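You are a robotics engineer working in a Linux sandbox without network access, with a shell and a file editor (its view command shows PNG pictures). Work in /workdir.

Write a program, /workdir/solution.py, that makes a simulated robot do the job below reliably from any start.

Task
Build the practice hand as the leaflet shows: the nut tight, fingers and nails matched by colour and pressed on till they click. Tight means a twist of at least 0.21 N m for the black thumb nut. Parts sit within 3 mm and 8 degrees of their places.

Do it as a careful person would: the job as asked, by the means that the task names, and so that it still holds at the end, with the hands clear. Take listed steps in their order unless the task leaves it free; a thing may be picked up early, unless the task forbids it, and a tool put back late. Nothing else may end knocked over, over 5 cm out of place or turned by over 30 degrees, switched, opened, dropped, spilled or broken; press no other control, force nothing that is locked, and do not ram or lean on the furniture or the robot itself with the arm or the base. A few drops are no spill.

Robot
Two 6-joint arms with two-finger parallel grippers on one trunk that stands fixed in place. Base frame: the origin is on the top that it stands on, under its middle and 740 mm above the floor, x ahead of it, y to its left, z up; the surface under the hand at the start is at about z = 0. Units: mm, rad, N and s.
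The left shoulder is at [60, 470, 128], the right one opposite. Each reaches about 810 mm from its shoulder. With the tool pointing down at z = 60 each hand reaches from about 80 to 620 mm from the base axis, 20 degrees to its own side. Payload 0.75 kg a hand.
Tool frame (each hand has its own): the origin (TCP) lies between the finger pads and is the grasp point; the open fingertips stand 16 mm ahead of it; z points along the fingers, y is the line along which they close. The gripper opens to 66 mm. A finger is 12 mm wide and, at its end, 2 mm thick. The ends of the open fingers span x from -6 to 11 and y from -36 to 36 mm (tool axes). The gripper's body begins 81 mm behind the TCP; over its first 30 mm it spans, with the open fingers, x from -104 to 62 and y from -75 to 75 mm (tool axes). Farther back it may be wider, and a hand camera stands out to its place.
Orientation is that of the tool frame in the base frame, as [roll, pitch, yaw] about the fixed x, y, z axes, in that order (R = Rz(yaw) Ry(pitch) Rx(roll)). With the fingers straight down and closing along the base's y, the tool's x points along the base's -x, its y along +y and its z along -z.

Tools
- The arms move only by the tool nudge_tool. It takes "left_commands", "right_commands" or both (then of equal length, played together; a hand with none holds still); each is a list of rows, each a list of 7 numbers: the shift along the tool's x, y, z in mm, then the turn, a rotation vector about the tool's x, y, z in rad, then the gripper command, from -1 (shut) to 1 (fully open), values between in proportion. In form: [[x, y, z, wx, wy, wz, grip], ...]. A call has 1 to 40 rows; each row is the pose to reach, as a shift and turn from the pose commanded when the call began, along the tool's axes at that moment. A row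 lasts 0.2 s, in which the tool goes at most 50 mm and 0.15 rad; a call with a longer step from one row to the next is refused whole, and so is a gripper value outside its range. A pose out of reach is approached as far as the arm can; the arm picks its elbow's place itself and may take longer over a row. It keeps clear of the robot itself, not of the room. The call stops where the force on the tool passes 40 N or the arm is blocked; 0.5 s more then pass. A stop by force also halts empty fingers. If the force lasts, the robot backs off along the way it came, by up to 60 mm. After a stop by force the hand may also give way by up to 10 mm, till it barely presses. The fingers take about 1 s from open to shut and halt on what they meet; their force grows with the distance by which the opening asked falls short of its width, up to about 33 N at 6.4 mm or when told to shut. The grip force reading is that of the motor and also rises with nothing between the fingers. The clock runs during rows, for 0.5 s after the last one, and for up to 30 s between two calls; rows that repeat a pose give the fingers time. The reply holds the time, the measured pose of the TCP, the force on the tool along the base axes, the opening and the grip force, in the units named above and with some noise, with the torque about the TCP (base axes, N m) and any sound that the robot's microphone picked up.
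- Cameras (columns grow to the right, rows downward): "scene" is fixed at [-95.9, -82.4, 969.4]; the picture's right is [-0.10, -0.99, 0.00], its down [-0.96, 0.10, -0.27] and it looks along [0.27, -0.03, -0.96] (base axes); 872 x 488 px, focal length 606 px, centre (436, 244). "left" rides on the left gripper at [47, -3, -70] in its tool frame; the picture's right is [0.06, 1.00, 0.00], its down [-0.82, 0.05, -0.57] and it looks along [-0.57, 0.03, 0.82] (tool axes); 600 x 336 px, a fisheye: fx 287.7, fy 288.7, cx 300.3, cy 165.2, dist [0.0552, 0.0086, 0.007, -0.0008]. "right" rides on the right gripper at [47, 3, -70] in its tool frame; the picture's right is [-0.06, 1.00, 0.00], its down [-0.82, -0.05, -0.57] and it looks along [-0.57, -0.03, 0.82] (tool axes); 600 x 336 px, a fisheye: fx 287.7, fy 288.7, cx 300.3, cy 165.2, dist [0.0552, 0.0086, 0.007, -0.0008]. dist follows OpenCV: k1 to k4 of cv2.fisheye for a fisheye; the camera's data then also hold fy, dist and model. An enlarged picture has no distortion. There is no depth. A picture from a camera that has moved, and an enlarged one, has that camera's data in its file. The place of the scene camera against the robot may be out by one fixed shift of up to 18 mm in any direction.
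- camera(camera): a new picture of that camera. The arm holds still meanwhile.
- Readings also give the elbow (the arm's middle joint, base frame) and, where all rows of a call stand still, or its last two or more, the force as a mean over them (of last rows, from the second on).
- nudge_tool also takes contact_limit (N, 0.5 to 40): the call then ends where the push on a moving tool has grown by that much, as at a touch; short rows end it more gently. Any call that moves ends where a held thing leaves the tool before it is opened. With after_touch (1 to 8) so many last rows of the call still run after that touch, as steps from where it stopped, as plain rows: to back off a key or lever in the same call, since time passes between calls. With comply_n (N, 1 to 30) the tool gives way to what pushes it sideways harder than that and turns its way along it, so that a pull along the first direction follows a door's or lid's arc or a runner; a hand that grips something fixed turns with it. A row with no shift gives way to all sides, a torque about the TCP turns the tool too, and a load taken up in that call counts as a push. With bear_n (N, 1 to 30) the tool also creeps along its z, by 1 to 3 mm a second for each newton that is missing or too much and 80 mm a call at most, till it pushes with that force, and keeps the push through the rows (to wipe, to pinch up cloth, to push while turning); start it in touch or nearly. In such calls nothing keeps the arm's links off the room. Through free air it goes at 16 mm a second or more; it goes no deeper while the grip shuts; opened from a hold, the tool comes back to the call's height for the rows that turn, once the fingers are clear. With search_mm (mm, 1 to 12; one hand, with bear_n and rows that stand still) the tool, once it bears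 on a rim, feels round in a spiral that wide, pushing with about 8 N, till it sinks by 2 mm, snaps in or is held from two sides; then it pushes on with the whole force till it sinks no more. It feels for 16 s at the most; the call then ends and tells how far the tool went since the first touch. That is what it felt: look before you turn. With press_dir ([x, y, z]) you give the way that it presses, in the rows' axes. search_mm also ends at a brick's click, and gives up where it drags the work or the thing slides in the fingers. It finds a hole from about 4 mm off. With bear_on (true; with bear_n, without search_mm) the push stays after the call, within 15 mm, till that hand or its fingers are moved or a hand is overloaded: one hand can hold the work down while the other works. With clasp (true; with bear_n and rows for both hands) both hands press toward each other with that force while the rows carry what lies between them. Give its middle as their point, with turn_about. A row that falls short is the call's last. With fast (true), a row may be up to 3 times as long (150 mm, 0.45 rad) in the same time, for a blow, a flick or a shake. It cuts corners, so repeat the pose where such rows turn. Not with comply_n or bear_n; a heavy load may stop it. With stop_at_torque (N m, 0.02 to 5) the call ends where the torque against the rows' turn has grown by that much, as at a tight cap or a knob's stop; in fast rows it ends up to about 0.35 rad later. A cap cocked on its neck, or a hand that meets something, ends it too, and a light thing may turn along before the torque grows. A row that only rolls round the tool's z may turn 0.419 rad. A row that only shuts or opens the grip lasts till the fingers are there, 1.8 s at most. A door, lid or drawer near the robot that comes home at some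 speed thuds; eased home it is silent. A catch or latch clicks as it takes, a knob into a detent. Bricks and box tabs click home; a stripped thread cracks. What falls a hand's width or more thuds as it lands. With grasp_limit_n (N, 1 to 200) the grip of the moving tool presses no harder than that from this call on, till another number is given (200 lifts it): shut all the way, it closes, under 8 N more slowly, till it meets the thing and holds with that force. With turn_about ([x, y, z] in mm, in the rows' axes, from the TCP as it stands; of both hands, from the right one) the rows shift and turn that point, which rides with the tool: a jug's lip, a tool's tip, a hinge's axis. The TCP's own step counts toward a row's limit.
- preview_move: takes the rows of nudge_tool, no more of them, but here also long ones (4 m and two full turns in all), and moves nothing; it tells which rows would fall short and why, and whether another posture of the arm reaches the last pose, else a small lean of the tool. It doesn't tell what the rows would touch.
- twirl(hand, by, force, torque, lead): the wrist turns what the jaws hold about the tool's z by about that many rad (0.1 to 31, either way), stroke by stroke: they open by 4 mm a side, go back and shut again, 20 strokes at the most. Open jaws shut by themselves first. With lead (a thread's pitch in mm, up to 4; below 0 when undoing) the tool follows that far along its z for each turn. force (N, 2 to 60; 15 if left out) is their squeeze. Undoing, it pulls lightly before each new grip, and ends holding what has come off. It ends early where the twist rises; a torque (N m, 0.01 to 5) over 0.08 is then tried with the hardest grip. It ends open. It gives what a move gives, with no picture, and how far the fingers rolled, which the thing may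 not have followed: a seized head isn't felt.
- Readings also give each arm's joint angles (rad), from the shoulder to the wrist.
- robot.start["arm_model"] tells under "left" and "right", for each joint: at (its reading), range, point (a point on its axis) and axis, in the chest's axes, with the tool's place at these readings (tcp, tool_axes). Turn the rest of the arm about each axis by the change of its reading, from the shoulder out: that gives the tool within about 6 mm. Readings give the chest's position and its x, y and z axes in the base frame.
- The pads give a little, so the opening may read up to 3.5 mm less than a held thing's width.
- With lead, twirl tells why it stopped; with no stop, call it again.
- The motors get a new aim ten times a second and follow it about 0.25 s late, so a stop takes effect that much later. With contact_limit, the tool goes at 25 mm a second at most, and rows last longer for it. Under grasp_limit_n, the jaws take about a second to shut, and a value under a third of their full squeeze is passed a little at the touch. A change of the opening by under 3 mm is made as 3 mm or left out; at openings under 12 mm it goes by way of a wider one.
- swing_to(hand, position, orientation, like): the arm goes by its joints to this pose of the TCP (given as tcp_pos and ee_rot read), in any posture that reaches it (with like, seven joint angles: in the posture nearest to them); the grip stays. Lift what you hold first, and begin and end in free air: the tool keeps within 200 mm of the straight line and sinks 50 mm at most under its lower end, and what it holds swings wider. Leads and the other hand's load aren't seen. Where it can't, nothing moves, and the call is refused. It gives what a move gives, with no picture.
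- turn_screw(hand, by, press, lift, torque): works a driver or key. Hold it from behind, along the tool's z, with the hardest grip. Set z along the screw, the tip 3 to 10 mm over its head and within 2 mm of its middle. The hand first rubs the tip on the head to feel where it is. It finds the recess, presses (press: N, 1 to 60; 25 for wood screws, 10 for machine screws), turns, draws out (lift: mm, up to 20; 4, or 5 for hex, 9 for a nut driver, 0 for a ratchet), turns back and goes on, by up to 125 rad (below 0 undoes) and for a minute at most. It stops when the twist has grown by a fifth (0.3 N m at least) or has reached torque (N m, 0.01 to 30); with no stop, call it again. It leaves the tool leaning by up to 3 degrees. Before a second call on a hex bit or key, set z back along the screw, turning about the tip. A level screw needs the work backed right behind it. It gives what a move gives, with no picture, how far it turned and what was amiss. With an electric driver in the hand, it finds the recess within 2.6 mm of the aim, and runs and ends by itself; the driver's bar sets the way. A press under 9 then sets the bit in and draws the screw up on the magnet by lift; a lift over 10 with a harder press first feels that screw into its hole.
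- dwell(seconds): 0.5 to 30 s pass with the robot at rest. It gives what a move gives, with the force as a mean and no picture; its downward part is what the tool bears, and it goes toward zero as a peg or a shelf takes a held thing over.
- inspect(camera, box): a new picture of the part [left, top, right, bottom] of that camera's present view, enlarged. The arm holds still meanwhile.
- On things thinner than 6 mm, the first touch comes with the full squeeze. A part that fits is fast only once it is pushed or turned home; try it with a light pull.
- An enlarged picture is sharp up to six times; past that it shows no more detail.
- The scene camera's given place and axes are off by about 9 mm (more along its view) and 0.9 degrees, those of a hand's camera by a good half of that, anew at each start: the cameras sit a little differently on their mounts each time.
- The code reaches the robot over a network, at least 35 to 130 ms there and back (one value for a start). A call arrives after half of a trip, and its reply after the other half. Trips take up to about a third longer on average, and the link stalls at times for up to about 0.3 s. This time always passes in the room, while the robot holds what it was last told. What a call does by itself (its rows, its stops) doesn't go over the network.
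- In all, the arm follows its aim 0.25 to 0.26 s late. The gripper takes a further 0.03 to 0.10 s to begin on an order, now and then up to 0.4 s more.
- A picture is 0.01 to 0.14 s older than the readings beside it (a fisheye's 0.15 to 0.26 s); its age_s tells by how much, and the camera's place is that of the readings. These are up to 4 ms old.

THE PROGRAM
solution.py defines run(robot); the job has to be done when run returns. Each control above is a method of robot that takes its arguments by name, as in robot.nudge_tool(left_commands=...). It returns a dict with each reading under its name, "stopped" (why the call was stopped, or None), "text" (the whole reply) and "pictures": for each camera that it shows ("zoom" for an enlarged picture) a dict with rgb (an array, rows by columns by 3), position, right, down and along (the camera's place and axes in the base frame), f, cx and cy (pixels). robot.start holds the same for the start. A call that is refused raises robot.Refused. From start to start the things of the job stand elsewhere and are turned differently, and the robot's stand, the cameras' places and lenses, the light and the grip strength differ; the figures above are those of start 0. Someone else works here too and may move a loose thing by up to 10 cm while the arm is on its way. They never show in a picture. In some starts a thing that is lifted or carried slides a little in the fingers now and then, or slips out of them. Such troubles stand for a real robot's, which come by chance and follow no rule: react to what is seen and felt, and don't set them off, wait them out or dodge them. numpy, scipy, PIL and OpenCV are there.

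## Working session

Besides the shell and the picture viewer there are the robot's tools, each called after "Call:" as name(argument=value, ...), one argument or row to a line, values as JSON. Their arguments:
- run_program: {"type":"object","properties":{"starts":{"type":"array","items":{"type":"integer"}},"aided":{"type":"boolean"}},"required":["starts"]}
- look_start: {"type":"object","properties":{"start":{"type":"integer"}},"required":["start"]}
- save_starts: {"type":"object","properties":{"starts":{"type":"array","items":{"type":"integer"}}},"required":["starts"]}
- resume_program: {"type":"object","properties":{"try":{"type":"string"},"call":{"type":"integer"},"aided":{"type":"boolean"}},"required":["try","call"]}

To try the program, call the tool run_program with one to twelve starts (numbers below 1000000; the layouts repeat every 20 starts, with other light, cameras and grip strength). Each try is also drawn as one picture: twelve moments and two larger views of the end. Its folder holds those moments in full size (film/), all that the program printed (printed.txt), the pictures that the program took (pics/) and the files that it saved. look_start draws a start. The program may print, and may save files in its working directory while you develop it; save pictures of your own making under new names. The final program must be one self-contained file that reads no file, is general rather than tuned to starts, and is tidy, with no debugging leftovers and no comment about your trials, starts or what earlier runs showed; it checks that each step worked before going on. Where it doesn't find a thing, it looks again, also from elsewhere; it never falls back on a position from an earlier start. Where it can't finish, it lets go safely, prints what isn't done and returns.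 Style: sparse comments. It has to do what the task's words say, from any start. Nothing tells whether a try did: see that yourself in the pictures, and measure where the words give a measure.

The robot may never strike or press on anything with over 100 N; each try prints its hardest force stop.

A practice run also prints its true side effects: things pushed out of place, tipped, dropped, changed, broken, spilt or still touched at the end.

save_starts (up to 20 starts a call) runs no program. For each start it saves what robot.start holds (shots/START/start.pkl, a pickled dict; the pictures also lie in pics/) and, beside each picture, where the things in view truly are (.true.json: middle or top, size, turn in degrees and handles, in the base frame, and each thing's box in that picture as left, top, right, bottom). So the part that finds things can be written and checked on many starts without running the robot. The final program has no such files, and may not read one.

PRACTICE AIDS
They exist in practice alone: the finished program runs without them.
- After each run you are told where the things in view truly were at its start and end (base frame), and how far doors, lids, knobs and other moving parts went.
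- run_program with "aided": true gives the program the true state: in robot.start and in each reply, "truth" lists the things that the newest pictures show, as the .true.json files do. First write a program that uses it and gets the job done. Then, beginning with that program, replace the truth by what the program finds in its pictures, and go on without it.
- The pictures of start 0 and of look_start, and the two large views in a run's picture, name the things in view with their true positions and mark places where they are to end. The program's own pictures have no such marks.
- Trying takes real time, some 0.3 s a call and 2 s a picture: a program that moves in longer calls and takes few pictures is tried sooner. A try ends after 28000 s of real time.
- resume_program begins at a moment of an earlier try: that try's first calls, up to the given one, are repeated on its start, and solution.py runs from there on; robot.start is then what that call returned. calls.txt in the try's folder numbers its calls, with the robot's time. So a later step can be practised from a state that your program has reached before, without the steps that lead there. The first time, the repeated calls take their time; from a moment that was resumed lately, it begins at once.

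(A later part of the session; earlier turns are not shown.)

```bash
cd /workdir/src; cat arm.py
```

```text
# ---------------------------------------------------------------- the arms

DOWN = pose(np.diag([-1., 1, -1]))
TIP, PAD_END, PAD_HALF = np.array([2.8, 0, 16]), 2.4, 5.5
UPPER, FORE, HAND, CROOK = np.hypot(60, 300), 300, 200, np.arctan2(60, 300)
LOW = np.array([-3.0, -1.75, .45, -1.5, .15, -3.0])
HIGH = np.array([3.0, 1.19, 3.05, 1.5, 2.17, 3.0])


class Trouble(Exception):
    pass


class Slip(Trouble):
    pass


def forward(q, jacobian=False):
    """The tool's pose from the shoulder."""
    R, p, axes, points = np.eye(3), np.zeros(3), [], []
    for angle, axis, link in zip(q, (2, 1, 1, 2, 1, 2), ((0, 0, 0), (60, 0, 300), (0, 0, FORE), (0, 0, 0), (0, 0, 0), (0, 0, HAND))):
        axes.append(R[:, axis])
        points.append(p)
        c, s = np.cos(angle), np.sin(angle)
        R = R @ ([[c, -s, 0], [s, c, 0], [0, 0, 1]] if axis == 2 else [[c, 0, s], [0, 1, 0], [-s, 0, c]])
        p = p + R @ link
    return np.vstack([np.cross(axes, p - np.array(points)).T, np.array(axes).T]) if jacobian else pose(R, p)


def inverse(T):
    x, y, z = T[:3, 3] - HAND * T[:3, 2]
    bend = np.arccos(np.clip((x * x + y * y + z * z - UPPER ** 2 - FORE ** 2) / (2 * UPPER * FORE), -1, 1))
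    waist, elbow = np.arctan2(y, x), bend + CROOK
    shoulder = np.arctan2(np.hypot(x, y), z) - np.arctan2(FORE * np.sin(bend), UPPER + FORE * np.cos(bend)) - CROOK
    M = (rz(waist) @ ry(shoulder + elbow)).T @ T[:3, :3]
    return np.array([waist, shoulder, elbow, np.arctan2(M[1, 2], M[0, 2]), np.arccos(np.clip(M[2, 2], -1, 1)),
                     np.arctan2(M[2, 1], -M[2, 0])])


def down(x, y, z, yaw=0., lean=0.):
    """Tool pose with the fingertips at x, y, z; at yaw 0 the camera is on the -x side, and lean lowers it."""
    return flat(x, y, z, yaw) @ pose(ry(-lean)) @ DOWN @ shift(*-TIP)


def overhang(lean):
    """How far the pads' lowest corner lies below the fingertips."""
    return PAD_END * np.cos(lean) + PAD_HALF * abs(np.sin(lean))


class Arm:
    """q: motor angles as read; aim: as commanded. base, offset and mount turn them into true poses.
    load is the part in the jaws, and held its pose in the tool's frame."""

    def __init__(self, robot, name):
        self.robot, self.name, self.side = robot, name, 1 if name == "left" else -1
        self.shoulder = shift(60, 470 * self.side, 128)
        self.lens = robot.start["pictures"][name]
        self.given_mount = pose(ry(-35.08 * DEG) @ rz(np.pi / 2), (47, -2.7 * self.side, -70))
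        self.given_mount[:3, :3] = rz(-3.425 * DEG * self.side) @ self.given_mount[:3, :3]
        self.base, self.offset, self.mount = self.shoulder, np.zeros(6), self.given_mount
        self.slack = np.array([[-2.5, -34, -15, -3, -4, -4], [2.5, -4, 0, 3, 8, 4]]) / 1000
        self.clicked, self.load, self.held = False, None, None
        self.take(robot.start)
        self.aim, self.lead, self.adrift, self.grip, self.squeeze = self.q, np.zeros(6), True, self.width / 33 - 1, 200

    def take(self, reply):
        R = Rot.from_euler("xyz", reply[self.name + "_ee_rot"]).as_matrix()
        self.q = inverse(inv(self.shoulder) @ pose(R, reply[self.name + "_tcp_pos"]))
        self.width = reply[self.name + "_width"]
        self.force = np.array(reply.get(self.name + "_mean force", reply[self.name + "_force"]))
        self.torque = np.array(reply[self.name + "_torque"])
        self.reply = reply
        for sound in re.findall(r"\b(snap|click|pop)", " ".join(re.findall(r"heard:.*", reply["text"]))):
            self.clicked = sound != "pop"
        return reply

    def pose_at(self, q):
        return self.base @ forward(q + self.offset)

    @property
    def tool(self):
        return self.pose_at(self.q)

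    @property
    def tip(self):
        return apply(self.tool, TIP)

    def solve(self, T):
        q = inverse(inv(self.base) @ T) - self.offset
        q[5] = wrap(q[5])
        if min(abs(q[5]), abs(self.q[5])) > 2.93:
            q[5] = self.q[5] + wrap(q[5] - self.q[5])
        return np.clip(q, LOW - .01, HIGH + .01)

    def margin(self, T, roll=0.):
        """How far (rad) the joints stay from their limits at this pose, if the roll may be that far off."""
        q = inverse(inv(self.base) @ T) - self.offset
        q[5] = max(abs(wrap(q[5])) - roll, 0)
        return min(np.minimum(q - LOW, HIGH - q).min(), q[2] + self.offset[2] - LOW[2])

    def send(self, path, **options):
        back = inv(forward(self.aim))
        rows = [[*untwist(back @ forward(q)).tolist(), float(self.grip)] for q in path]
        reply = self.take(self.robot.nudge_tool(**{self.name + "_commands": rows}, **options))
        self.aim = np.array(path[-1])
        if reply["stopped"] or "out of reach" in reply["text"]:
            self.aim, self.adrift = self.q + self.slack.mean(0), True
        if self.load and (self.width < self.load.width - 6 or "left the tool" in (reply["stopped"] or "")):
            part, self.load = self.load, None
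            raise Slip(f"the {part.name} slipped out")
        return reply

    def resync(self):
        """After a stop the commanded pose is unknown; a swing to where the tool is sets it anew."""
        if self.adrift:
            aim = np.clip(self.q + self.slack.mean(0), -3.04, 3.04)
            T = self.shoulder @ forward(aim)
            like = np.insert(aim * ([-1, 1, 1, -1, 1, -1] if self.side > 0 else 1), 2, 0)
            try:
                self.take(self.robot.swing_to(hand=self.name, position=T[:3, 3].tolist(), like=like.tolist(),
                                              orientation=Rot.from_matrix(T[:3, :3]).as_euler("xyz").tolist()))
                self.aim, self.adrift = aim, False
            except self.robot.Refused:
                pass

    def line(self, start, T, speed):
        """Motor angles, a row each, that take the fingertips straight to T; the roll stays within its range."""
        A, goal = self.pose_at(start), self.solve(T)
        a, b = apply(A, TIP), apply(T, TIP)
        n = int(1.5 * max(norm(b - a) / speed, np.abs(goal - start).max() / .09, norm(logr(A[:3, :3].T @ T[:3, :3])) / .11)) + 1
        path = []
        for s in np.arange(1, n) / n:
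            s = s * s * (3 - 2 * s)
            z = unit(A[:3, 2] * (1 - s) + T[:3, 2] * s)
            x = unit(np.cross([0, 1, .01], z))
            q = self.solve(pose(np.c_[x, np.cross(z, x), z], a * (1 - s) + b * s - TIP[2] * z))
            path.append(np.r_[q[:5], start[5] * (1 - s) + goal[5] * s])
        return path + [goal]

    def play(self, path, **options):
        rows, last = [], self.aim
        for q in path:
            step = untwist(inv(forward(last)) @ forward(q))
            n = int(max(norm(step[:3]) / 45, norm(step[3:]) / .14)) + 1
            rows += [last + (q - last) * k / n for k in range(1, n + 1)]
            last = q
        for k in range(0, len(rows), 40):
            reply = self.send(rows[k:k + 40], **options)
            if reply["stopped"]:
                break
        return reply

    def move(self, *poses, speed=36., hold=1, free=True):
        """Through the poses; each joint's command runs ahead by its friction, which moves in free air measure."""
        path = [self.q]
        for T in poses:
            path += self.line(path[-1], T, speed)
        path = np.array(path)
        lag, aims = np.clip(self.aim - self.q, *self.slack), []
        for step, q in zip(np.diff(path, axis=0), path[1:]):
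            lag = np.clip(lag + 2 * step, *self.slack)
            aims.append(q + lag)
        reply = self.play(aims + aims[-1:] * hold)
        if free and hold and not self.adrift:
            late = path[-1] - path[max(len(path) - 5, 0)]
            self.learn(np.where(np.abs(late) > .02, np.sign(late), 0))
        return not reply["stopped"]

    def learn(self, way):
        surprise = np.clip(self.aim - self.q - np.where(way > 0, self.slack[1], self.slack[0]), -PLAY, PLAY) * np.abs(way)
        self.slack = self.slack + surprise * np.where([way < 0, way > 0], .5, .3)
        width = np.clip(self.slack[1] - self.slack[0], .6 * PLAY, 1.6 * PLAY)
        self.slack = np.where(way > 0, [self.slack[1] - width, self.slack[1]], [self.slack[0], self.slack[0] + width])

    def miss(self, T, point=TIP):
        """How far a point of the tool is beside its place at T, and how far above it."""
        e = apply(self.tool, point) - apply(T, point)
        return norm(e[:2]), e[2]

    def settle(self, T, point=TIP, within=1., rise=12., tries=12):
        """The joints move in jerks, so the tool comes down on T again and again until it stands well."""
        goal = self.solve(T)
        back = self.solve(shift(z=rise) @ T) - goal
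        way = np.where(back < 0, 1, -1)
        back -= .003 * way
        for k in range(tries):
            near, far = np.where(way > 0, self.slack[::-1], self.slack)
            path = [goal + back + lag for lag in (far, far, (near + far) / 2)]
            if self.play(path + [goal + near + back * s for s in (1, .8, .6, .4, .2, 0, 0)])["stopped"]:
                return False
            self.lead = near
            self.learn(way)
            side, height = self.miss(T, point)
            if side < within * (1 + k / 8) and abs(height) < 2.5 and norm(logr(T[:3, :3].T @ self.tool[:3, :3])) < .7 * DEG:
                return True
        return False

    def sink(self, *poses, speed=2.5, **options):
        """Goes on from where it settled, with the same lead in each joint."""
        path = [self.aim - self.lead]
        for T in poses:
            change = self.solve(T) - path[-1]
            n = int(max(norm(apply(T, TIP) - apply(self.pose_at(path[-1]), TIP)) / speed, np.abs(change).max() / .03)) + 1
            path += [path[-1] + change * k / n for k in range(1, n + 1)]
        return not self.play([q + self.lead for q in path[1:] + path[-1:]], **options)["stopped"]

    def creep(self, depth):
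        return self.sink(shift(z=-depth) @ self.pose_at(self.aim - self.lead))

    def lift(self, height, speed=36.):
        self.move(shift(z=height) @ self.tool, speed=speed, free=False)

    def rest(self):
        """Takes the lead out of the command, so that friction holds every joint where it is."""
        self.play([self.q + self.slack.mean(0)] * 2)

    def roll(self, angle, step, drop=0., **options):
        """Turns the wrist to a joint angle, going drop mm down on the way."""
        goal = self.solve(shift(z=-drop) @ self.pose_at(self.aim)) if drop else self.aim
        path = np.linspace(self.aim, np.r_[goal[:5], angle], int(abs(angle - self.aim[5]) / step) + 2)[1:]
        return all(not self.send(path[k:k + 40], **options)["stopped"] for k in range(0, len(path), 40))

    def jaws_to(self, width, squeeze=None):
        self.grip = float(np.clip(width / 33 - 1, -1, 1))
        options = {} if squeeze in (None, self.squeeze) else {"grasp_limit_n": squeeze}
        self.squeeze = squeeze or self.squeeze
        self.send([self.aim] * 3, **options)

    def look(self, *regions, wide=False):
        """An enlarged picture for each set of points; q follows what the picture's own reading says."""
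        boxes = [fisheye_box(self.lens, apply(inv(self.tool @ self.mount), P)) for P in regions] + [[0, 0, 600, 336]] * wide
        shots = [self.robot.inspect(camera=self.name, box=box)["pictures"]["zoom"] for box in boxes]
        self.q = inverse(inv(self.shoulder) @ camera_pose(shots[0]) @ inv(self.given_mount))
        return View([Picture(p) for p in shots], self.tool @ self.mount, [(jaws(self.width, None), self.tool)])


PLAY = np.array([5, 30, 15, 6, 12, 8]) / 1000
```

```bash
cd /workdir/src; cat job.py
```

```text
# ---------------------------------------------------------------- the job

STATIONS = {"right": ((-90, -70, 170, 50, -15), (-110, -170, 110, 90, 0), (-130, -10, 120, -10, -10),
                      (-20, -50, 125, 100, 0), (-170, -90, 130, 30, 0), (-100, -40, 150, -60, -15)),
            "left": ((-90, 100, 170, -60, -15), (-170, 170, 110, -50, 0), (-30, 170, 120, -120, 0),
                     (-60, 50, 130, 0, 20), (-110, 120, 140, -90, 10), (-120, 70, 150, 0, -15))}
PECKS = ((0, 0), (0, 0), (.7, 0), (-.7, 0), (0, .6), (0, -.6), (0, 0), (1.4, 0), (-1.4, 0), (.7, .6), (-.7, -.6), (0, 0))
STROKE, TIGHT = 2.9, .34
JAW_POINTS = [(x + k * dx, y + k * dy, 16 - 10 * k) for x, dx in ((-2.7, -3.6), (2.8, 0), (8.4, 1.7))
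              for y, dy in ((0, 1), (1.6, 4.5)) for k in (0, .5, 1, 2, 3)] + [(x, 42, -32) for x in (-23, 26)]
BODY_POINTS = [(x, s * y, z) for s in (-1, 1) for x, y, z in
               ((-40, 75, -81), (30, 75, -81), (-104, 25, -81), (-104, 25, -125), (-70, 25, -81), (66, 22, -58), (70, 22, -100))]


def floor_of(part):
    return NAIL_STAND if part in NAILS else WASHER_RAIL if part is WASHER else BOARD_TOP


def grips(part, dropped):
    """Ways to hold a part: the tool's pose in its frame, the turn that it gets on its seat, and a cost.
    At a lean of -25 degrees the camera looks straight down on the fingertips."""
    back, steep = np.pi, -25 * DEG
    if part is BLOCK:
        return [(spun(a) @ down(0, 0, 8, back, lean), a, lean - steep) for a in (0, 180) for lean in (steep, 0)]
    if part is PALM:
        return [(down(9, 0, 6, back, lean), 0, lean - steep) for lean in (steep, 0)]
    if part is WASHER:
        grip = down(0, 0, 2, back, -4 * DEG) if dropped else down(0, 0, .3, back, steep)
        return [(spun(a) @ grip, -a, abs(a) / 300) for a in range(-180, 180, 30)]
    if part is NUT:
        return [(spun(a) @ down(0, 0, 6.5, 0, steep), b - a, 0) for a in range(15, 360, 30) for b in (120, 150, 180)]
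    leans = [(a * DEG, side) for a in (-24, -12, 0, 12, 24) for side in (0, back)]
    if part in FINGERS:
        return [(down(12, 0, 8.5, side, lean), 0, .08 * side + .3 * abs(lean)) for lean, side in leans]
    return [(down(5, 0, overhang(lean) - 1.5, side, lean), 0, .08 * (back - side) + .8 * abs(lean + 12 * DEG))
            for lean, side in leans]


class Job:
    """at: where the plate and the loose parts are; built: where the fitted parts are on the plate."""

    def __init__(self, robot):
        self.robot = robot
        self.arms = self.left, self.right = Arm(robot, "left"), Arm(robot, "right")
        self.scene_lens = robot.start["pictures"]["scene"]
        self.scene_cam = camera_pose(self.scene_lens)
        self.at, self.built, self.dropped, self.todo = {}, {PLATE: np.eye(4)}, set(), list(ORDER)

    def build(self):
        while self.todo:
            part = self.todo[0]
            self.put_on(self.right if part.colour else self.left, part)
            if part is NUT:
                self.screw_down(self.right)
            self.todo.remove(part)

    def get_ready(self):
        for _ in range(3):
            seen = self.find_plate()
            self.scene_cam = self.at[PLATE] @ inv(seen) @ self.scene_cam
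            if all(self.calibrate(arm) for arm in self.arms):
                return self.survey(ORDER)
        raise Trouble("the hand cameras could not make out the jaws and the plate")

    def finish(self):
        """Puts back what is still held, and takes both hands clear."""
        for arm in self.arms:
            try:
                if arm.load:
                    place = self.at[arm.load] @ inv(arm.held)
                    self.travel(arm, shift(z=16) @ place, 112)
                    self.descend(arm, place)
                    self.release(arm, arm.load)
            except Slip as slip:
                print(slip)
            arm.jaws_to(max(arm.width + 5, 30))
            self.park(arm)

    # ------------------------------------------------------------ looking

    def scene(self, *areas):
        c, pictures = self.scene_lens, []
        size = np.array(c["rgb"].shape[1::-1])
        for arm in self.arms:
            self.park(arm)
        for x0, x1, y0, y1 in areas:
            X = apply(inv(self.scene_cam), [[x, y, 15] for x in (x0, x1) for y in (y0, y1)])
            p = np.clip(X[:, :2] / X[:, 2:] * c["f"] + [c["cx"], c["cy"]], 0, size)
            if np.ptp(p, axis=0).min() > 10:
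                box = [int(k) for k in (*p.min(0), *p.max(0))]
                pictures.append(Picture(self.robot.inspect(camera="scene", box=box)["pictures"]["zoom"]))
        return View(pictures, self.scene_cam)

    def find_plate(self):
        """Sets the plate where the scene camera's rays meet the board; gives its pose as that camera sees it."""
        grid = np.mgrid[130:360:8, -160:130:8, -40:41:4].reshape(3, -1).T
        poses = np.array([flat(x, y, 0, a * DEG) @ shift(84.5) for x, y, a in grid])
        for margin in (0, 40, 80):
            found = search_plate(self.scene((40 - margin, 460, -330 - margin, 290 + margin)), poses)
            if found.share("edge") > .4:
                break
        else:
            raise Trouble("the plate was not found")
        x, y = apply(found.T, PLATE.middle)[:2]
        seen = fit([self.scene((x - 135, x + 135, y - 120, y + 120))], self.assembly(), found.T,
                   (20, 20, 20, .7, .7, 5), 3, levelled(found.T, PLATE.middle), PLATE.middle).T
        eye, middle = self.scene_cam[:3, 3], apply(seen, PLATE.middle)
        middle = eye + (middle - eye) * (PLATE.middle[2] - eye[2]) / (middle[2] - eye[2])
        self.at[PLATE] = flat(*middle, yaw_of(seen)) @ shift(*-PLATE.middle)
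        return seen

    def calibrate(self, arm):
        """Looks at the plate from several sides to learn where the readings truly put the hand."""
        plate, sightings, mount, misfit = self.at[PLATE], [], None, np.inf
        arm.jaws_to(30)
        for x, y, z, yaw, lean in STATIONS[arm.name]:
            arm.move(plate @ down(x, y, z, yaw * DEG, lean * DEG))
            if mount is None:
                if not calibrate_camera(arm):
                    continue
                mount = arm.mount
            view = arm.look(around(PLATE, plate, 8 if sightings else 45))
            errors = scatter((4, 4, 4, 1, 1, 1), 500) if sightings else scatter((16, 16, 14, 4, 4, 3), 8000)
            found = search_plate(view, view.cam @ errors @ inv(view.cam) @ plate)
            if PLATE.match(found) > GOOD and found.count() > 100:
                sightings.append((arm.q, plate @ inv(found.T) @ view.cam))
                misfit = calibrate_joints(arm, sightings, mount)
            if len(sightings) == 4:
                break
        self.park(arm)
        return len(sightings) > 2 and misfit < 10

    def survey(self, parts, avoid=()):
        view = self.scene(*[(x, x + 265, y, y + 470) for x in (-30, 205) for y in (-470, -40)])
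        for part in parts:
            self.at.pop(part, None)
            self.spot(view, part, (-20, 440, -450, 420), [floor_of(part), BOARD_TOP], avoid, FAIR)

    def spot(self, view, part, area, floors, avoid=(), enough=GOOD):
        """Searches a view for the part, lying at one height after another."""
        fitted = [(apply(self.at[PLATE] @ T, p.middle), 15) for p, T in self.built.items() if p in FINGERS and part in FINGERS]
        best = None
        for k, floor in enumerate(floors):
            if all(abs(floor - other) > 4 for other in floors[:k]):
                found = search(view, part, area, floor, fitted + list(avoid))
                if found and part.match(found) > enough:
                    best, enough = found, part.match(found)
            if best and (enough > .85 or part not in self.dropped):
                break
        if best:
            self.at[part] = best.T
        return bool(best)

    def look_for(self, arm, part):
        """Looks with the hand's camera where the part is thought to be."""
        margin = 45 if part in self.dropped else 14
        (x, y, _), r = apply(self.at[part], part.middle), part.size + margin
        floors = [self.at[part][2, 3], floor_of(part), BOARD_TOP, 0, PLATE_TOP] + [30, 42, 54, 62] * (part in self.dropped)
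        return self.spot(arm.look(around(part, self.at[part], margin)), part, (x - r, x + r, y - r, y + r), floors)

    def locate(self, arm, part, avoid):
        """Looks for a part all over the table: from above, then with the hand's camera."""
        self.survey([part], avoid)
        for x, y in ((x, y * arm.side) for y in (290, 170, 50, -60) for x in (150, 300)):
            if part in self.at:
                return
            self.travel(arm, down(x, y, 150, -arm.side * np.pi / 2, -25 * DEG), 150)
            self.spot(arm.look(ball((x, y, 10), 120)), part, (x - 110, x + 110, y - 90, y + 90),
                      [floor_of(part), BOARD_TOP, PLATE_TOP, 54], avoid)
        if part not in self.at:
            raise Trouble(f"the {part.name} was not found")

    def sight(self, arm, spot, size=22, extra=None):
        """Measures the assembly round a spot of it, and the part in the jaws; extra is one more (part, place) on it."""
        for _ in range(3):
            plate = self.at[PLATE]
            near = [(arm.load, arm.tool @ arm.held)] if arm.load else [(extra[0], plate @ extra[1])] if extra else []
            view = arm.look(*[around(p, T, 5) for p, T in near], ball(apply(plate, spot), size), wide=True)
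            if arm.load:
                self.in_hand(arm, view, 1)
                view, near = view.behind([(arm.load.features, arm.tool @ arm.held)]), []
            for sigma, gap in (((2, 2, 1.5, .4, .4, .6), 1.5), ((7, 7, 2, .4, .4, 3), 4)):
                found = refind(view.behind([(p.features, T) for p, T in near]), self.assembly(), plate, sigma, spot, gap=gap)
                if found.share() > FAIR:
                    self.at[PLATE] = found.T
                    return view
            stand = shift(z=25) @ inv(plate) @ arm.tool
            self.find_plate()
            self.travel(arm, self.at[PLATE] @ stand, 130)
        raise Trouble("the hand on the plate was not recognised")

    def in_hand(self, arm, view, sigma):
        for s in (sigma, 4):
            found = refind(view, arm.load.features, arm.tool @ arm.held, np.repeat([s, 2 * s], 3), apply(inv(arm.held), TIP))
            if found.share() > GOOD:
                break
        arm.held = inv(arm.tool) @ found.T

    def things(self, *apart):
        loose = [(p.features, T) for p, T in self.at.items() if p not in self.built and p not in apart]
        return loose + [(p.features, self.at[PLATE] @ T) for p, T in self.built.items() if p not in apart]

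    def assembly(self):
        return [f.moved(T) for p, T in self.built.items() for f in p.features]

    # ------------------------------------------------------------ moving

    def park(self, arm):
        rest = down(310, 420 * arm.side, 230)
        if norm(arm.tip - apply(rest, TIP)) > 30:
            self.travel(arm, rest, 130)

    def travel(self, arm, T, height):
        """Up, across with the fingertips at least at height, and down to T."""
        a, b = arm.tip, apply(T, TIP)
        if norm((a - b)[:2]) < 15 and norm(logr(arm.tool[:3, :3].T @ T[:3, :3])) < .25:
            return arm.move(T)
        if a[2] < height - 3:
            arm.move(shift(z=height - a[2]) @ arm.tool, hold=0)
        arm.resync()
        return arm.move(*[shift(z=height - b[2]) @ T] * int(b[2] < height - 3), T)

    def descend(self, arm, T):
        """Down on T in ever smaller steps, so as not to pass it; stops at a touch."""
        arm.settle(shift(z=5) @ T, within=.7)
        free = arm.force[2]
        for _ in range(12):
            height = arm.miss(T)[1]
            if height < .7 or arm.force[2] > free + 6 or not arm.creep(max(.7 * height, 1)):
                break
        arm.rest()

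    def room(self, arm, T, width, *apart):
        """Clearance of the gripper at T: 1 is ample, 0 is touching."""
        tips = [(x, s * (width / 2 + y), z) for s in (-1, 1) for x, y, z in JAW_POINTS]
        P = apply(T, np.vstack([tips, BODY_POINTS]))
        x, y, z = apply(arm.shoulder @ inv(arm.base), P).T
        leaflet, pole, bases = (395 + .66 * z - x) / 1.2, np.hypot(x, y), np.hypot(x - 60, np.abs(y) - 470)
        gap = np.min([leaflet, pole - np.where(z < 30, 55, 35), bases - np.where(z < 35, 125, 80)], axis=0)
        gap[len(tips):] = np.minimum(gap[len(tips):], P[len(tips):, 2] - BOARD_TOP)
        for feats, U in self.things(*apart):
            local = apply(inv(U), P)
            for f in feats:
                if f.solid:
                    gap = np.minimum(gap, (local @ f.planes[:, :3].T + f.planes[:, 3]).max(1))
        return min(gap[:len(tips)].min() / 4, gap[len(tips):].min() / 20, 1)

    # ------------------------------------------------------------ picking up

    def choose_grip(self, arm, part):
        """The grip with the most reach and room at both ends; gives it, and the turn on the seat."""
        def worth(way):
            grip, turn, cost = way
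            T, goal = self.at[part] @ grip, self.at[PLATE] @ self.home(part, turn) @ grip
            reach = min(arm.margin(T, .22), arm.margin(shift(z=60) @ T, .22), arm.margin(goal),
                        arm.margin(shift(z=max(35, part.rise + 15)) @ goal))
            room = min(self.room(arm, T, part.opening, part), self.room(arm, goal, part.opening, *self.at) + .5)
            return min(reach / .12, room) - cost - .3 * tilt_of(T @ DOWN)
        return max(grips(part, part in self.dropped), key=worth)[:2]

    def pick(self, arm, part):
        """Takes the part up; gives the turn that it is to get on its seat."""
        empty = []
        for _ in range(8):
            if part not in self.at:
                self.locate(arm, part, empty)
            arm.jaws_to(part.opening, 15 if part is WASHER else 200)
            self.travel(arm, shift(z=60) @ self.at[part] @ self.choose_grip(arm, part)[0], 110)
            if not self.look_for(arm, part):
                empty = empty[-2:] + [(apply(self.at.pop(part), part.middle), 6)]
                continue
            grip, turn = self.choose_grip(arm, part)
            self.travel(arm, shift(z=16) @ self.at[part] @ grip, self.at[part][2, 3] + 60)
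            found = refind(arm.look(around(part, self.at[part], 3)), part.features, self.at[part],
                           (1.5, 1.5, 1.5, .4, .4, 1.5), part.middle, part.match)
            if part.match(found) < GOOD:
                continue
            self.at[part] = found.T
            self.descend(arm, arm.pose_at(arm.solve(found.T @ grip)))
            arm.jaws_to(0)
            if not -4.5 < arm.width - part.width < 2.5:
                self.release(arm, part, part.opening)
                continue
            arm.load, arm.held = part, twist(untwist(inv(arm.tool) @ found.T @ grip) * [1, 0, 1, 0, 1, 0]) @ inv(grip)
            arm.lift(25, 10)
            self.in_hand(arm, arm.look(around(part, arm.tool @ arm.held, 4)), 1.5)
            return turn
        raise Trouble(f"the {part.name} could not be picked up")

    def release(self, arm, part, opening=None):
        arm.load = None
        arm.jaws_to(opening or part.width + (4.5 if part.colour else 12))
        arm.lift(28 if part.colour else max(35, STUD_TOP + 20 - arm.tip[2]))

    # ------------------------------------------------------------ putting on

    def home(self, part, turn=0):
        return self.built[part.parent] @ part.home @ spun(turn)

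    def put_on(self, arm, part):
        self.park(self.left if arm is self.right else self.right)
        for _ in range(6):
            arm.clicked, turn = False, 0
            try:
                turn = self.pick(arm, part)
                if part.colour:
                    self.measure_parent(arm, part)
                self.insert(arm, part, self.home(part, turn))
                arm.rest()
            except Slip:
                pass
            T, placed = arm.tool @ arm.held, arm.load or arm.clicked
            self.release(arm, part)
            if placed and self.secure(arm, part, self.home(part, turn)):
                return
            self.dropped.add(part)
            self.at[part] = levelled(T, part.middle) if placed else flat(*T[:2, 3], BOARD_TOP, yaw_of(T))
        raise Trouble(f"the {part.name} could not be fitted")

    def measure_parent(self, arm, part):
        """Measures the peg or slot from beside it, where the held part leaves it in sight."""
        parent = part.parent
        self.travel(arm, self.at[PLATE] @ self.home(part) @ shift(18, 0, 22) @ inv(arm.held), 100)
        view = self.sight(arm, self.home(part)[:3, 3])
        found = refind(view.behind(self.things(parent, part)), parent.features, self.at[PLATE] @ self.built[parent],
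                       (.7, .7, .3, .3, .3, .5), part.home[:3, 3])
        if found.share() > FAIR:
            self.built[parent] = inv(self.at[PLATE]) @ found.T

    def insert(self, arm, part, home):
        """Lines the part up and lowers it; where it catches, it is lifted and tried a little aside."""
        mouth = home[:3, 3] if part.colour else np.array([0, 0, STUD_TOP])
        height, drift = part.rise, np.zeros(3)
        until = 4 if part is WASHER else 2
        for peck in PECKS:
            aim = home @ shift(*peck)
            for clear, within in ((10, None), (3.5, 1), (3.5, .45)):
                seat = self.at[PLATE] @ aim @ inv(arm.held)
                point = apply(arm.held @ inv(home), (*mouth[:2], home[2, 3]))
                hover = shift(*-drift[:2], height + clear) @ seat
                if within:
                    arm.settle(hover, point, within)
                else:
                    self.travel(arm, hover, 112)
                if within != .45:
                    self.sight(arm, mouth)
            miss = self.lower(arm, seat, point, -drift[:2], until)
            if miss[2] < until + 2.2 or arm.clicked:
                return
            height, drift = min(miss[2], part.rise), np.clip(drift + .6 * miss, -1, 1)
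        raise Trouble(f"the {part.name} would not go on")

    def lower(self, arm, seat, point, trim, until):
        """Down toward the seat with a light push, wriggling where it catches on the stud; gives what is left."""
        stalls, last, rise = 0, np.inf, arm.load.rise
        while True:
            miss = apply(arm.tool, point) - apply(seat, point)
            stalls = stalls + 1 if miss[2] > last - 1.5 else 0
            if miss[2] < until + 2.2 * bool(stalls) or stalls > 4 * (miss[2] < rise - 3) or arm.adrift:
                return miss
            trim, last = np.clip(trim - .5 * miss[:2], -3, 3), miss[2]
            T = shift(*trim, miss[2] - (7 if miss[2] > rise - 3 else 14 if stalls else 10)) @ seat
            wriggle = [turned(rz(1.5 * DEG * d[0]), apply(T, point)) @ shift(*d) @ T
                       for d in ring(0, 0, 0, min(stalls, 3), 6, stalls)] if stalls > 1 else []
            arm.sink(T, *wriggle, T)

    def secure(self, arm, part, home):
        """Presses a finger or nail home, and tells whether the part now sits as it should."""
        for force in (33, 38, 44):
            if not part.colour or arm.clicked:
                break
            off = self.offset(arm, part, home @ shift(z=1.4))
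            if off is None or norm(off[:2]) > 3:
                return False
            self.press(arm, part, home @ shift(z=1.4), force)
        off = self.offset(arm, part, home)
        if part.colour:
            sits = arm.clicked
        else:
            sits = off is not None and norm(off[:2]) < 2 and off[2] < 2.5 and norm(off[3:5]) < 5 * DEG
        if sits:
            self.built[part] = home if off is None else home @ flat(*off[:2], 0, off[5])
        return sits

    def offset(self, arm, part, place):
        """How the part lies against a place on the plate, or None where it is not seen there."""
        view = self.sight(arm, apply(place, part.middle), 70, (part, place))
        T = self.at[PLATE] @ place
        found = refind(view.behind(self.things(part)), part.features, T, (1, 1, 2, 2, 2, 2), part.middle)
        return untwist(inv(T) @ found.T) if found.share() > FAIR else None

    def press(self, arm, part, place, force):
        """Pushes on the part over its peg with the fingertips, ever harder, until it clicks."""
        R = (inv(self.at[PLATE] @ place) @ arm.tool)[:3, :3]
        corner = TIP + [np.clip(-40 * R[2, 0], -PAD_HALF, PAD_HALF), 0, PAD_END]
        T = self.at[PLATE] @ place @ pose(R, (0, 0, 14.5 if part in FINGERS else 5)) @ shift(*-corner)
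        arm.jaws_to(0 if part in FINGERS else 4)
        arm.settle(shift(z=5) @ T, corner, .8)
        for _ in range(20):
            if arm.clicked or arm.force[2] > force or arm.miss(T, corner)[1] < -4:
                break
            if not arm.creep(float(np.clip((force + 2 - arm.force[2]) / 3, 2, 5))):
                break
        arm.rest()
        arm.lift(32)
        arm.jaws_to(part.width + 5)

    # ------------------------------------------------------------ the nut

    def screw_down(self, arm):
        """Runs the nut down its thread stroke by stroke, and tightens it."""
        self.park(self.left)
        arm.jaws_to(NUT.opening, 200)
        self.travel(arm, self.at[PLATE] @ NUT.home @ down(0, 0, 30, 200 * DEG), 120)
        self.sight(arm, (0, 0, STUD_TOP), 70)
        friction = []
        for _ in range(16):
            self.grip_nut(arm, -TIP[0] - .5)
            if arm.roll(STROKE, .1, PITCH * (STROKE - arm.q[5]) / 2 / np.pi, stop_at_torque=.12):
                friction.append(arm.torque[2])
                continue
            self.grip_nut(arm, -.7)
            if self.built[NUT][2, 3] < NUT_SEAT + 2.5 and self.tighten(arm, np.clip(np.median(friction or [.1]), .03, .2)):
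                return self.release(arm, NUT)
        self.release(arm, NUT)
        raise Trouble("the thumb nut did not come tight")

    def grip_nut(self, arm, offset):
        """Takes the nut across two flats with the wrist wound back."""
        for _ in range(4):
            arm.jaws_to(NUT.opening)
            arm.resync()
            arm.roll(-STROKE, .4)
            nut = self.at[PLATE] @ self.built[NUT]
            found = refind(arm.look(around(NUT, nut, 5)), NUT.features, nut, (2, 2, 1.5, .5, .5, 12), NUT.middle)
            if found.share() < FAIR:
                arm.lift(max(STUD_TOP + 20 - arm.tip[2], 3))
                self.sight(arm, (0, 0, STUD_TOP), 70)
                continue
            nut = levelled(found.T, NUT.middle)
            self.at[PLATE] = shift(*(nut - self.at[PLATE])[:2, 3]) @ self.at[PLATE]
            self.built[NUT] = inv(self.at[PLATE]) @ nut
            turns = [arm.solve(nut @ spun(a) @ down(offset, 0, 7.5)) for a in range(15, 360, 30)]
            T = arm.pose_at(min(turns, key=lambda q: abs(q[5] + STROKE - .17)))
            side, height = arm.miss(T)
            if side > .9 or abs(height) > 2:
                arm.settle(T, within=.6)
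                arm.rest()
            else:
                arm.roll(arm.solve(T)[5], .1)
            arm.jaws_to(0)
            if abs(arm.width - NUT.width) < 3.5:
                return
        raise Trouble("the thumb nut could not be gripped on its stud")

    def tighten(self, arm, friction):
        """Twists on in small steps; tells whether the twist, less the wrist's own friction, got well past the mark."""
        twists = [0.]
        while len(twists) < 26 and np.mean(twists[-2:]) < TIGHT:
            arm.play([arm.aim + [0, 0, 0, 0, 0, .025]] * 3)
            twists.append(arm.torque[2] - friction)
        arm.roll(arm.q[5], .1)
        return np.convolve(twists, [.5, .5]).max() > TIGHT - .07


def run(robot):
    job = Job(robot)
    try:
        job.get_ready()
        job.build()
        print("The practice hand is built.")
    except Exception as trouble:
        print(f"Stopped: {trouble}. Not done: {', '.join(part.name for part in job.todo)}.")
    job.finish()
```

```bash
cd /workdir/src; cat dbg.py t_nail.py t_none.py; cat find.py geo.py
```

```text
import pickle, time, os, traceback
class Rec:
    def __init__(s, robot):
        s.r, s.start, s.Refused, s.log, s.n = robot, robot.start, robot.Refused, [], 0
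        s.log.append(('start', {}, {k: v for k, v in robot.start.items() if k != 'pictures'}))
        s.log[0][2]['pictures'] = {k: {a: b for a, b in p.items() if a != 'rgb'} for k, p in robot.start['pictures'].items()}
        s.pics = 0; REC[:] = [s]
    def __getattr__(s, name):
        def call(**k):
            s.n += 1
            try: r = getattr(s.r, name)(**k)
            except s.Refused as e:
                note('REFUSED', s.n, name, str(e)[:200]); s.log.append((name, k, str(e))); raise
            o = {a: b for a, b in r.items() if a != 'pictures'}
            if r.get('pictures'):
                s.pics += 1
                o['pictures'] = {a: dict({c: d for c, d in p.items() if c != 'rgb'}, n=s.pics) for a, p in r['pictures'].items()}
            s.log.append((name, k, o))
            if r.get('stopped'): note('STOP', s.n, name, r['stopped'][:110])
            odd = [l for l in r['text'].split('\n') if name not in ('inspect', 'camera') and not l.startswith(('t:', 'left_', 'right_', 'chest')) and 'joints allow' not in l and not l.startswith(('stops so far', 'stopped in row'))]
            if odd: note('  #', s.n, name, ' / '.join(odd)[:400])
            return r
        return call
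    def save(s): pickle.dump(s.log, open('log.pkl', 'wb'))
REC = []
np.set_printoptions(precision=2, suppress=True, linewidth=200, legacy='1.25')
ALL = [PLATE] + ORDER; BY = {p.name: p for p in ALL}
def checkpoint(job, tag):
    n = job.robot.n + getattr(job, 'n0', 0)
    st = dict(arms={a.name: {k: v for k, v in vars(a).items() if k not in ('robot', 'lens', 'reply', 'load')} for a in job.arms},
              load={a.name: a.load and a.load.name for a in job.arms}, todo=[p.name for p in job.todo], dropped=[p.name for p in job.dropped],
              scene_cam=job.scene_cam, at={p.name: T for p, T in job.at.items()}, built={p.name: T for p, T in job.built.items()},
              scene_lens=dict(job.scene_lens), lens={a.name: {k: v for k, v in a.lens.items() if k != 'rgb'} for a in job.arms}, n=n)
    st['scene_lens']['rgb'] = st['scene_lens']['rgb'][:, :, :0]
    pickle.dump(st, open(f'st_{tag}.pkl', 'wb')); note(f'== {tag} call {n} cpu {time.process_time():.0f}')
def restore(robot, path):
    st = pickle.load(open(path, 'rb'))
    robot.start = dict(robot.start, pictures=dict(st['lens'], scene=st['scene_lens']))
    for a in st['arms']:
        if a + '_tcp_pos' not in robot.start:
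            robot.start.update({k: v for k, v in robot.r.dwell(seconds=.5).items() if k != 'pictures'}); robot.n += 1
    job = Job(robot); job.n0 = st['n']; job.scene_cam = st['scene_cam']
    for a in job.arms: vars(a).update(st['arms'][a.name]); a.load = BY.get(st.get('load', {}).get(a.name))
    job.at = {BY[k]: v for k, v in st['at'].items()}; job.built = {BY[k]: v for k, v in st['built'].items()}
    job.todo = [BY[k] for k in st['todo']] if 'todo' in st else [p for p in ORDER if p not in job.built]
    job.dropped = {BY[k] for k in st.get('dropped', ())}
    return job
VIEWS = [0]
def show(view, things, tag):
    ims = []
    for pic in view.pictures[:3]:
        im = np.ascontiguousarray(np.clip(np.exp(pic.log) - 12, 0, 255).astype(np.uint8))
        for feats, T in things:
            S = sample_edges(view, feats, T, .4); p = pic.project(apply(inv(view.cam) @ T, S[:, :3]))
            for q in p[pic.shows(p, 0)]: cv2.circle(im, (int(q[0] * 16), int(q[1] * 16)), 16, (0, 255, 255), -1, cv2.LINE_AA, 4)
        ims.append(im)
    VIEWS[0] += 1; os.makedirs('ov', exist_ok=True)
    cv2.imwrite(f'ov/{VIEWS[0]:03d}_{tag.replace(" ", "_")}.jpg', np.hstack(ims)[:, :, ::-1], [1, 80]); return VIEWS[0]
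def u6(T): return untwist(T) / np.repeat([1, DEG], 3)
def note(*a): print(*a, file=open('notes.txt', 'a'))
_refind, _search = refind, search
def refind(view, feats, T, sigma, pivot=(0, 0, 0), *a, **k):
    r = _refind(view, feats, T, sigma, pivot, *a, **k)
    name = next((p.name for p in ALL if p.features is feats), 'asm'); n = show(view, [(feats, r.T)], name)
    note(f'  ov{n} {name} {r.share():.2f} d', u6(inv(T @ shift(*pivot)) @ r.T @ shift(*pivot)), ' '.join(f'{x} {r.count(x)}/{(r.names == x).sum()}' for x in dict.fromkeys(r.names)))
    return r
def search(view, part, area, floor, *a, **k):
    r = _search(view, part, area, floor, *a, **k)
    n = show(view, [(part.features, r.T)] if r else [], part.name) if view.pictures[0].size[0] == 600 else '-'
    col = r and part in FINGERS and colour_at(view, apply(r.T, ring(0, 0, 16.8, 2, 8)))
    note(f'  ov{n} search {part.name} floor {floor:.0f}', r and (apply(r.T, part.middle), round(yaw_of(r.T) / DEG, 1), round(tilt_of(r.T) / DEG, 1), round(part.match(r), 2), col))
    return r
def spy(cls, name, after, before=None):
    f = getattr(cls, name) if cls else globals()[name]
    def g(*a, **k):
        n = REC[0].n
        if before: before(*a, **k)
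        try: r = f(*a, **k)
        except Exception as e:
            if name in ('pick', 'insert', 'measure_parent', 'get_ready', 'build'): note('EXC', name, repr(e), 'call', REC[0].n, 'tips', [x.tip for x in a[0].arms])
            if name in ('get_ready', 'build') and not isinstance(e, Trouble): print(traceback.format_exc()[-900:])
            raise
        if after: after(r, REC[0].n - n, *a, **k)
        return r
    setattr(cls, name, g) if cls else globals().update({name: g})
spy(Arm, 'settle', lambda ok, n, s, T, point=TIP, *a, **k: note('  settle', ok, n, np.array(s.miss(T, point)), logr(s.tool[:3, :3] @ T[:3, :3].T) / DEG, (s.slack * 1000).round().astype(int).tolist()))
spy(Arm, 'sink', lambda ok, n, s, *a, **k: note('    sink', s.tip, s.force, s.width))
spy(Job, 'lower', lambda r, n, s, arm, *a: note('  lower', r, arm.force))
spy(Job, 'pick', lambda r, n, s, arm, part: note('picked', part.name, 'width', arm.width, 'tip in part', apply(inv(arm.held), TIP), 'tilt', round(tilt_of(DOWN @ arm.held) / DEG, 1), 'camera x', round(inv(arm.held)[0, 0], 2)))
spy(Job, 'descend', lambda r, n, s, arm, T: note('  descend', np.array(arm.miss(T))))
spy(Job, 'offset', lambda r, n, s, arm, part, *a: note('offset', part.name, r is not None and r / np.repeat([1, DEG], 3), 'clicked', arm.clicked))
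spy(Job, 'press', lambda r, n, s, arm, part, place, f: note('pressed', part.name, arm.clicked, 'place z', round((s.at[PLATE] @ place)[2, 3], 1)))
spy(Job, 'grip_nut', lambda r, n, s, arm, o: note('  nut', u6(s.built[NUT])[2:5], arm.width, s.at[PLATE][:2, 3]))
spy(Job, 'tighten', lambda r, n, s, arm, f: note('tighten', r, 'friction', f, np.array([l[2]['right_torque'][2] for l in REC[0].log[-n:]])))
spy(Job, 'put_on', None, lambda s, arm, part: checkpoint(s, part.name.replace(' ', '_')))
spy(Job, 'screw_down', None, lambda s, arm: checkpoint(s, 'screw'))
spy(Job, 'finish', None, lambda s: checkpoint(s, 'end'))
spy(Job, 'find_plate', lambda r, n, s: note('plate', u6(s.at[PLATE])))
spy(None, 'calibrate_joints', lambda r, n, arm, *a: note('  calibrated', arm.name, round(r, 1), arm.offset / DEG, arm.mount[:3, 3]))
for _n in ('insert', 'measure_parent', 'get_ready', 'build'): spy(Job, _n, None)
_run = run
def run(robot):
    robot = Rec(robot)
    try: globals().get('test', _run)(robot)
    finally: robot.save()
def test(robot):
    job = restore(robot, '/workdir/runs/031_start9/st_green.pkl')
    job.todo = [NAILS[1], NAILS[0]]
    job.build()

# ---------------------------------------------------------------- finding things

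GOOD, FAIR = .6, .48


def outline_probes(view, feats, T, gap, most=90):
    S = sample_edges(view, feats, T, 1.5)
    S = S[np.abs(S[:, 6:9]).sum(1) > 0]
    S = S[np.isfinite(view.colours(apply(T, S[:, :3]))[:, 0])]
    S = S[::len(S) // most + 1]
    out = gap * unit(np.cross(S[:, 3:6], S[:, :3] - (inv(T) @ view.cam)[:3, 3]))
    return np.c_[S[:, :3] - out, S[:, :3] + out, S[:, 6:9], 1 / np.sqrt(S[:, 10])]


def refind(view, feats, T, sigma, pivot=(0, 0, 0), match=Fit.share, gap=1.5):
    """Fits a thing known to be near T; where that matches badly, from other starting poses too."""
    best = fit([view], feats, T, sigma, min(max(sigma[:2]) * 1.3, 3), pivot=pivot)
    if match(best) < .85:
        rows = outline_probes(view, feats, T, gap)
        if len(rows) > 8:
            poses = T @ scatter(sigma, 3000, pivot)
            for k in best_poses(view, rows, poses, 3, 2 * gap):
                U = polish(view, rows, poses[k], np.multiply(sigma, .3), pivot)
                best = max(best, fit([view], feats, U, sigma, 1.5, T, pivot), key=match)
    return best


def levelled(T, about):
    return pose(rz(yaw_of(T)), apply(T, about) - rz(yaw_of(T)) @ about)


def fit_lying(view, part, T, reach=2.5):
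    """Fits a part that lies free; it counts as level unless a tilt explains the picture better."""
    loose = fit([view], part.features, T, (8, 8, 5, 7, 7, 10), reach, pivot=part.middle)
    if tilt_of(loose.T) > 25 * DEG and part.match(loose) > GOOD:
        return loose
    level = fit([view], part.features, levelled(loose.T, part.middle), (8, 8, 3, .4, .4, 10), 2, pivot=part.middle)
    tilted = tilt_of(loose.T) > 3 * DEG and loose.count() > 1.06 * level.count()
    return loose if tilted or part.match(loose) > part.match(level) + .1 else level


def colour_at(view, P):
    rgb = np.exp(view.colours(P)) - 12
    rgb = rgb[np.isfinite(rgb[:, 0])]
    hue = np.angle((rgb @ np.exp(2j * np.pi / 3 * np.arange(3))).sum())
    return min(HUES, key=lambda c: abs(wrap(HUES[c] * DEG - hue)))


def search(view, part, area, floor, avoid=()):
    """The best match of a part within area (x0, x1, y0, y1) that is not at a place to avoid, or None."""
    yaws = np.arange(0, part.period or 1e-3, min(2.2 / part.size, 10 * DEG))
    tilts = [np.eye(3)]
    if part in FINGERS:
        tilts += [ry(a * DEG) for a in (-21, -11, 11, 21)]
    if part is NUT:
        tilts += [rotv(36 * DEG * d) for d in ring(0, 0, 0, 1, 12)]
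    if part in NAILS and floor != NAIL_STAND:
        tilts += [ry(20 * DEG)]
    turns = np.array([rz(a) @ R for a in yaws for R in tilts])
    poses = []
    for point, radius, tone in part.marks:
        for spot in round_spots(view, area, floor + point[2], radius, tone, int(np.clip((area[1] - area[0]) / 16, 3, 14))):
            T = np.tile(np.eye(4), (len(turns), 1, 1))
            T[:, :3, :3], T[:, :3, 3] = turns, spot - turns @ point
            poses.append(T)
    if not poses:
        return None
    poses = np.concatenate(poses)
    middles = poses[:, :2, :3] @ part.middle + poses[:, :2, 3]
    for place, radius in avoid:
        free = np.linalg.norm(middles - place[:2], axis=1) > radius
        poses, middles = poses[free], middles[free]
    best, best_score = None, 0
    for k in best_poses(view, part.probes, poses, 4, 8) if len(poses) else ():
        T = polish(view, part.probes, poses[k], (1.2, 1.2, 2, 2.5, 2.5, 80 / part.size), part.middle)
        if contrast(view, part.probes, T[None])[0] < .8 * best_score:
            continue
        result = fit_lying(view, part, T)
        score = contrast(view, part.probes, result.T[None])[0]
        if part.match(result) > .45 and score > .2 and score * part.match(result) > best_score \
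                and (part not in NAILS or colour_at(view, apply(result.T, ring(5, 0, 4, 4, 12))) == part.colour):
            best, best_score = result, score * part.match(result)
    return best


def search_plate(view, poses):
    found = []
    for k in best_poses(view, PLATE.probes, poses, 4, 15):
        T = polish(view, PLATE.probes, poses[k], (5, 5, 5, 1.5, 1.5, 2), PLATE.middle)
        found.append(fit([view], PLATE.features, T, (20, 20, 20, 4, 4, 5), 7, pivot=PLATE.middle))
        if PLATE.match(found[-1]) > .8:
            break
    return max(found, key=PLATE.match)


def ball(point, radius):
    return np.asarray(point, float) + radius * np.vstack([np.eye(3), -np.eye(3), ring(0, 0, 0, 1, 4, np.pi / 4)])


def around(part, T, margin):
    return (apply(T, part.hull)[:, None] + ball((0, 0, 0), margin)).reshape(-1, 3)


def calibrate_camera(arm):
    """Finds where the hand's camera truly sits, from the outline of the jaws."""
    view = arm.look(apply(arm.tool, np.vstack([ball((0, s * (arm.width / 2 + 3), 8), 20) for s in (-1, 1)])))
    view, feats = View(view.pictures, arm.given_mount), jaws(arm.width)
    rows = outline_probes(view, feats, np.eye(4), 1.)
    grid = np.mgrid[-16:16.1:1, -16:16.1:1, -16:16.1:4].reshape(3, -1).T
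    poses = np.array([shift(*d) for d in grid @ arm.given_mount[:3, :3].T])
    best = max((fit([view], feats, poses[k], (10, 10, 10, .4, .4, .4), 1.5, pivot=TIP)
                for k in best_poses(view, rows, poses, 3, 2)), key=Fit.count)
    if min(best.share("jaw-1"), best.share("jaw1")) < .8:
        return False
    arm.mount = inv(best.T) @ arm.given_mount
    return True


def calibrate_joints(arm, sightings, mount):
    """Fits the joints' zero errors and the arm's place to (motor angles, true camera pose) pairs; gives the misfit."""
    sigma = np.r_[25, 25, 1, np.multiply([.1, .1, 4, .01, 3, 3, 3, 3, 3], DEG), .1, .1, .1, np.full(3, .2 * DEG)]

    def model(x):
        x = x * sigma
        return arm.shoulder @ twist(x[:6]), x[6:12], twist(x[12:]) @ mount

    def misfit(x):
        base, offset, cam = model(x)
        errors = [untwist(cam @ inv(seen) @ base @ forward(q + offset)) for q, seen in sightings]
        return np.r_[np.ravel(errors / np.repeat([.7, .12 * DEG], 3)), x]

    result = least_squares(misfit, np.zeros(18), loss="soft_l1", f_scale=2)
    arm.base, arm.offset, arm.mount = model(result.x)
    return np.abs(result.fun[:-18]).max()


import re

import cv2
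import numpy as np
from scipy.optimize import least_squares
from scipy.spatial import ConvexHull
from scipy.spatial.transform import Rotation as Rot

# ---------------------------------------------------------------- geometry

DEG = np.pi / 180


def rotv(v):
    return Rot.from_rotvec(v).as_matrix()


def logr(R):
    return Rot.from_matrix(R).as_rotvec()


def rx(a):
    return rotv([a, 0, 0])


def ry(a):
    return rotv([0, a, 0])


def rz(a):
    return rotv([0, 0, a])


def pose(R=np.eye(3), p=(0, 0, 0)):
    T = np.eye(4)
    T[:3, :3], T[:3, 3] = R, p
    return T


def shift(x=0., y=0., z=0.):
    return pose(p=(x, y, z))


def flat(x, y, z, yaw=0.):
    return pose(rz(yaw), (x, y, z))


def spun(degrees):
    return pose(rz(degrees * DEG))


def inv(T):
    return pose(T[:3, :3].T, -T[:3, :3].T @ T[:3, 3])


def apply(T, P):
    return np.asarray(P, float) @ T[:3, :3].T + T[:3, 3]


def twist(v):
    return pose(rotv(v[3:]), v[:3])


def untwist(T):
    return np.r_[T[:3, 3], logr(T[:3, :3])]


def yaw_of(T):
    return np.arctan2(T[1, 0] - T[0, 1], T[0, 0] + T[1, 1])


def tilt_of(T):
    return np.arccos(np.clip(T[2, 2], -1, 1))


def wrap(a):
    return (a + np.pi) % (2 * np.pi) - np.pi


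def norm(v):
    return float(np.linalg.norm(v))


def unit(v):
    v = np.asarray(v, float)
    return v / np.maximum(np.linalg.norm(v, axis=-1, keepdims=True), 1e-12)


def ring(x, y, z, r, n=24, phase=0.):
    a = phase + np.arange(n) * 2 * np.pi / n
    return np.c_[x + r * np.cos(a), y + r * np.sin(a), np.full(n, z)]


def rect(x, y, z, length, width, r=0., n=4):
    out = []
    for k, (sx, sy) in enumerate(((1, 1), (-1, 1), (-1, -1), (1, -1))):
        for a in (k + np.linspace(0, 1, n + 1 if r else 1)) * np.pi / 2:
            out.append([x + sx * (length / 2 - r) + r * np.cos(a), y + sy * (width / 2 - r) + r * np.sin(a), z])
    return np.array(out)


def prism(outline, z):
    return np.vstack([outline, np.c_[outline[:, :2], np.full(len(outline), z)]])


def section(x, width, z0, z1, power, y=0.):
    a = (np.arange(20) + .5) * np.pi / 10
    c, s = (np.sign(v) * np.abs(v) ** power for v in (np.cos(a), np.sin(a)))
    return np.c_[np.full(20, x), y + width / 2 * c, (z0 + z1) / 2 + (z1 - z0) / 2 * s]


def turned(R, about):
    return pose(R, np.asarray(about, float) - R @ about)
```

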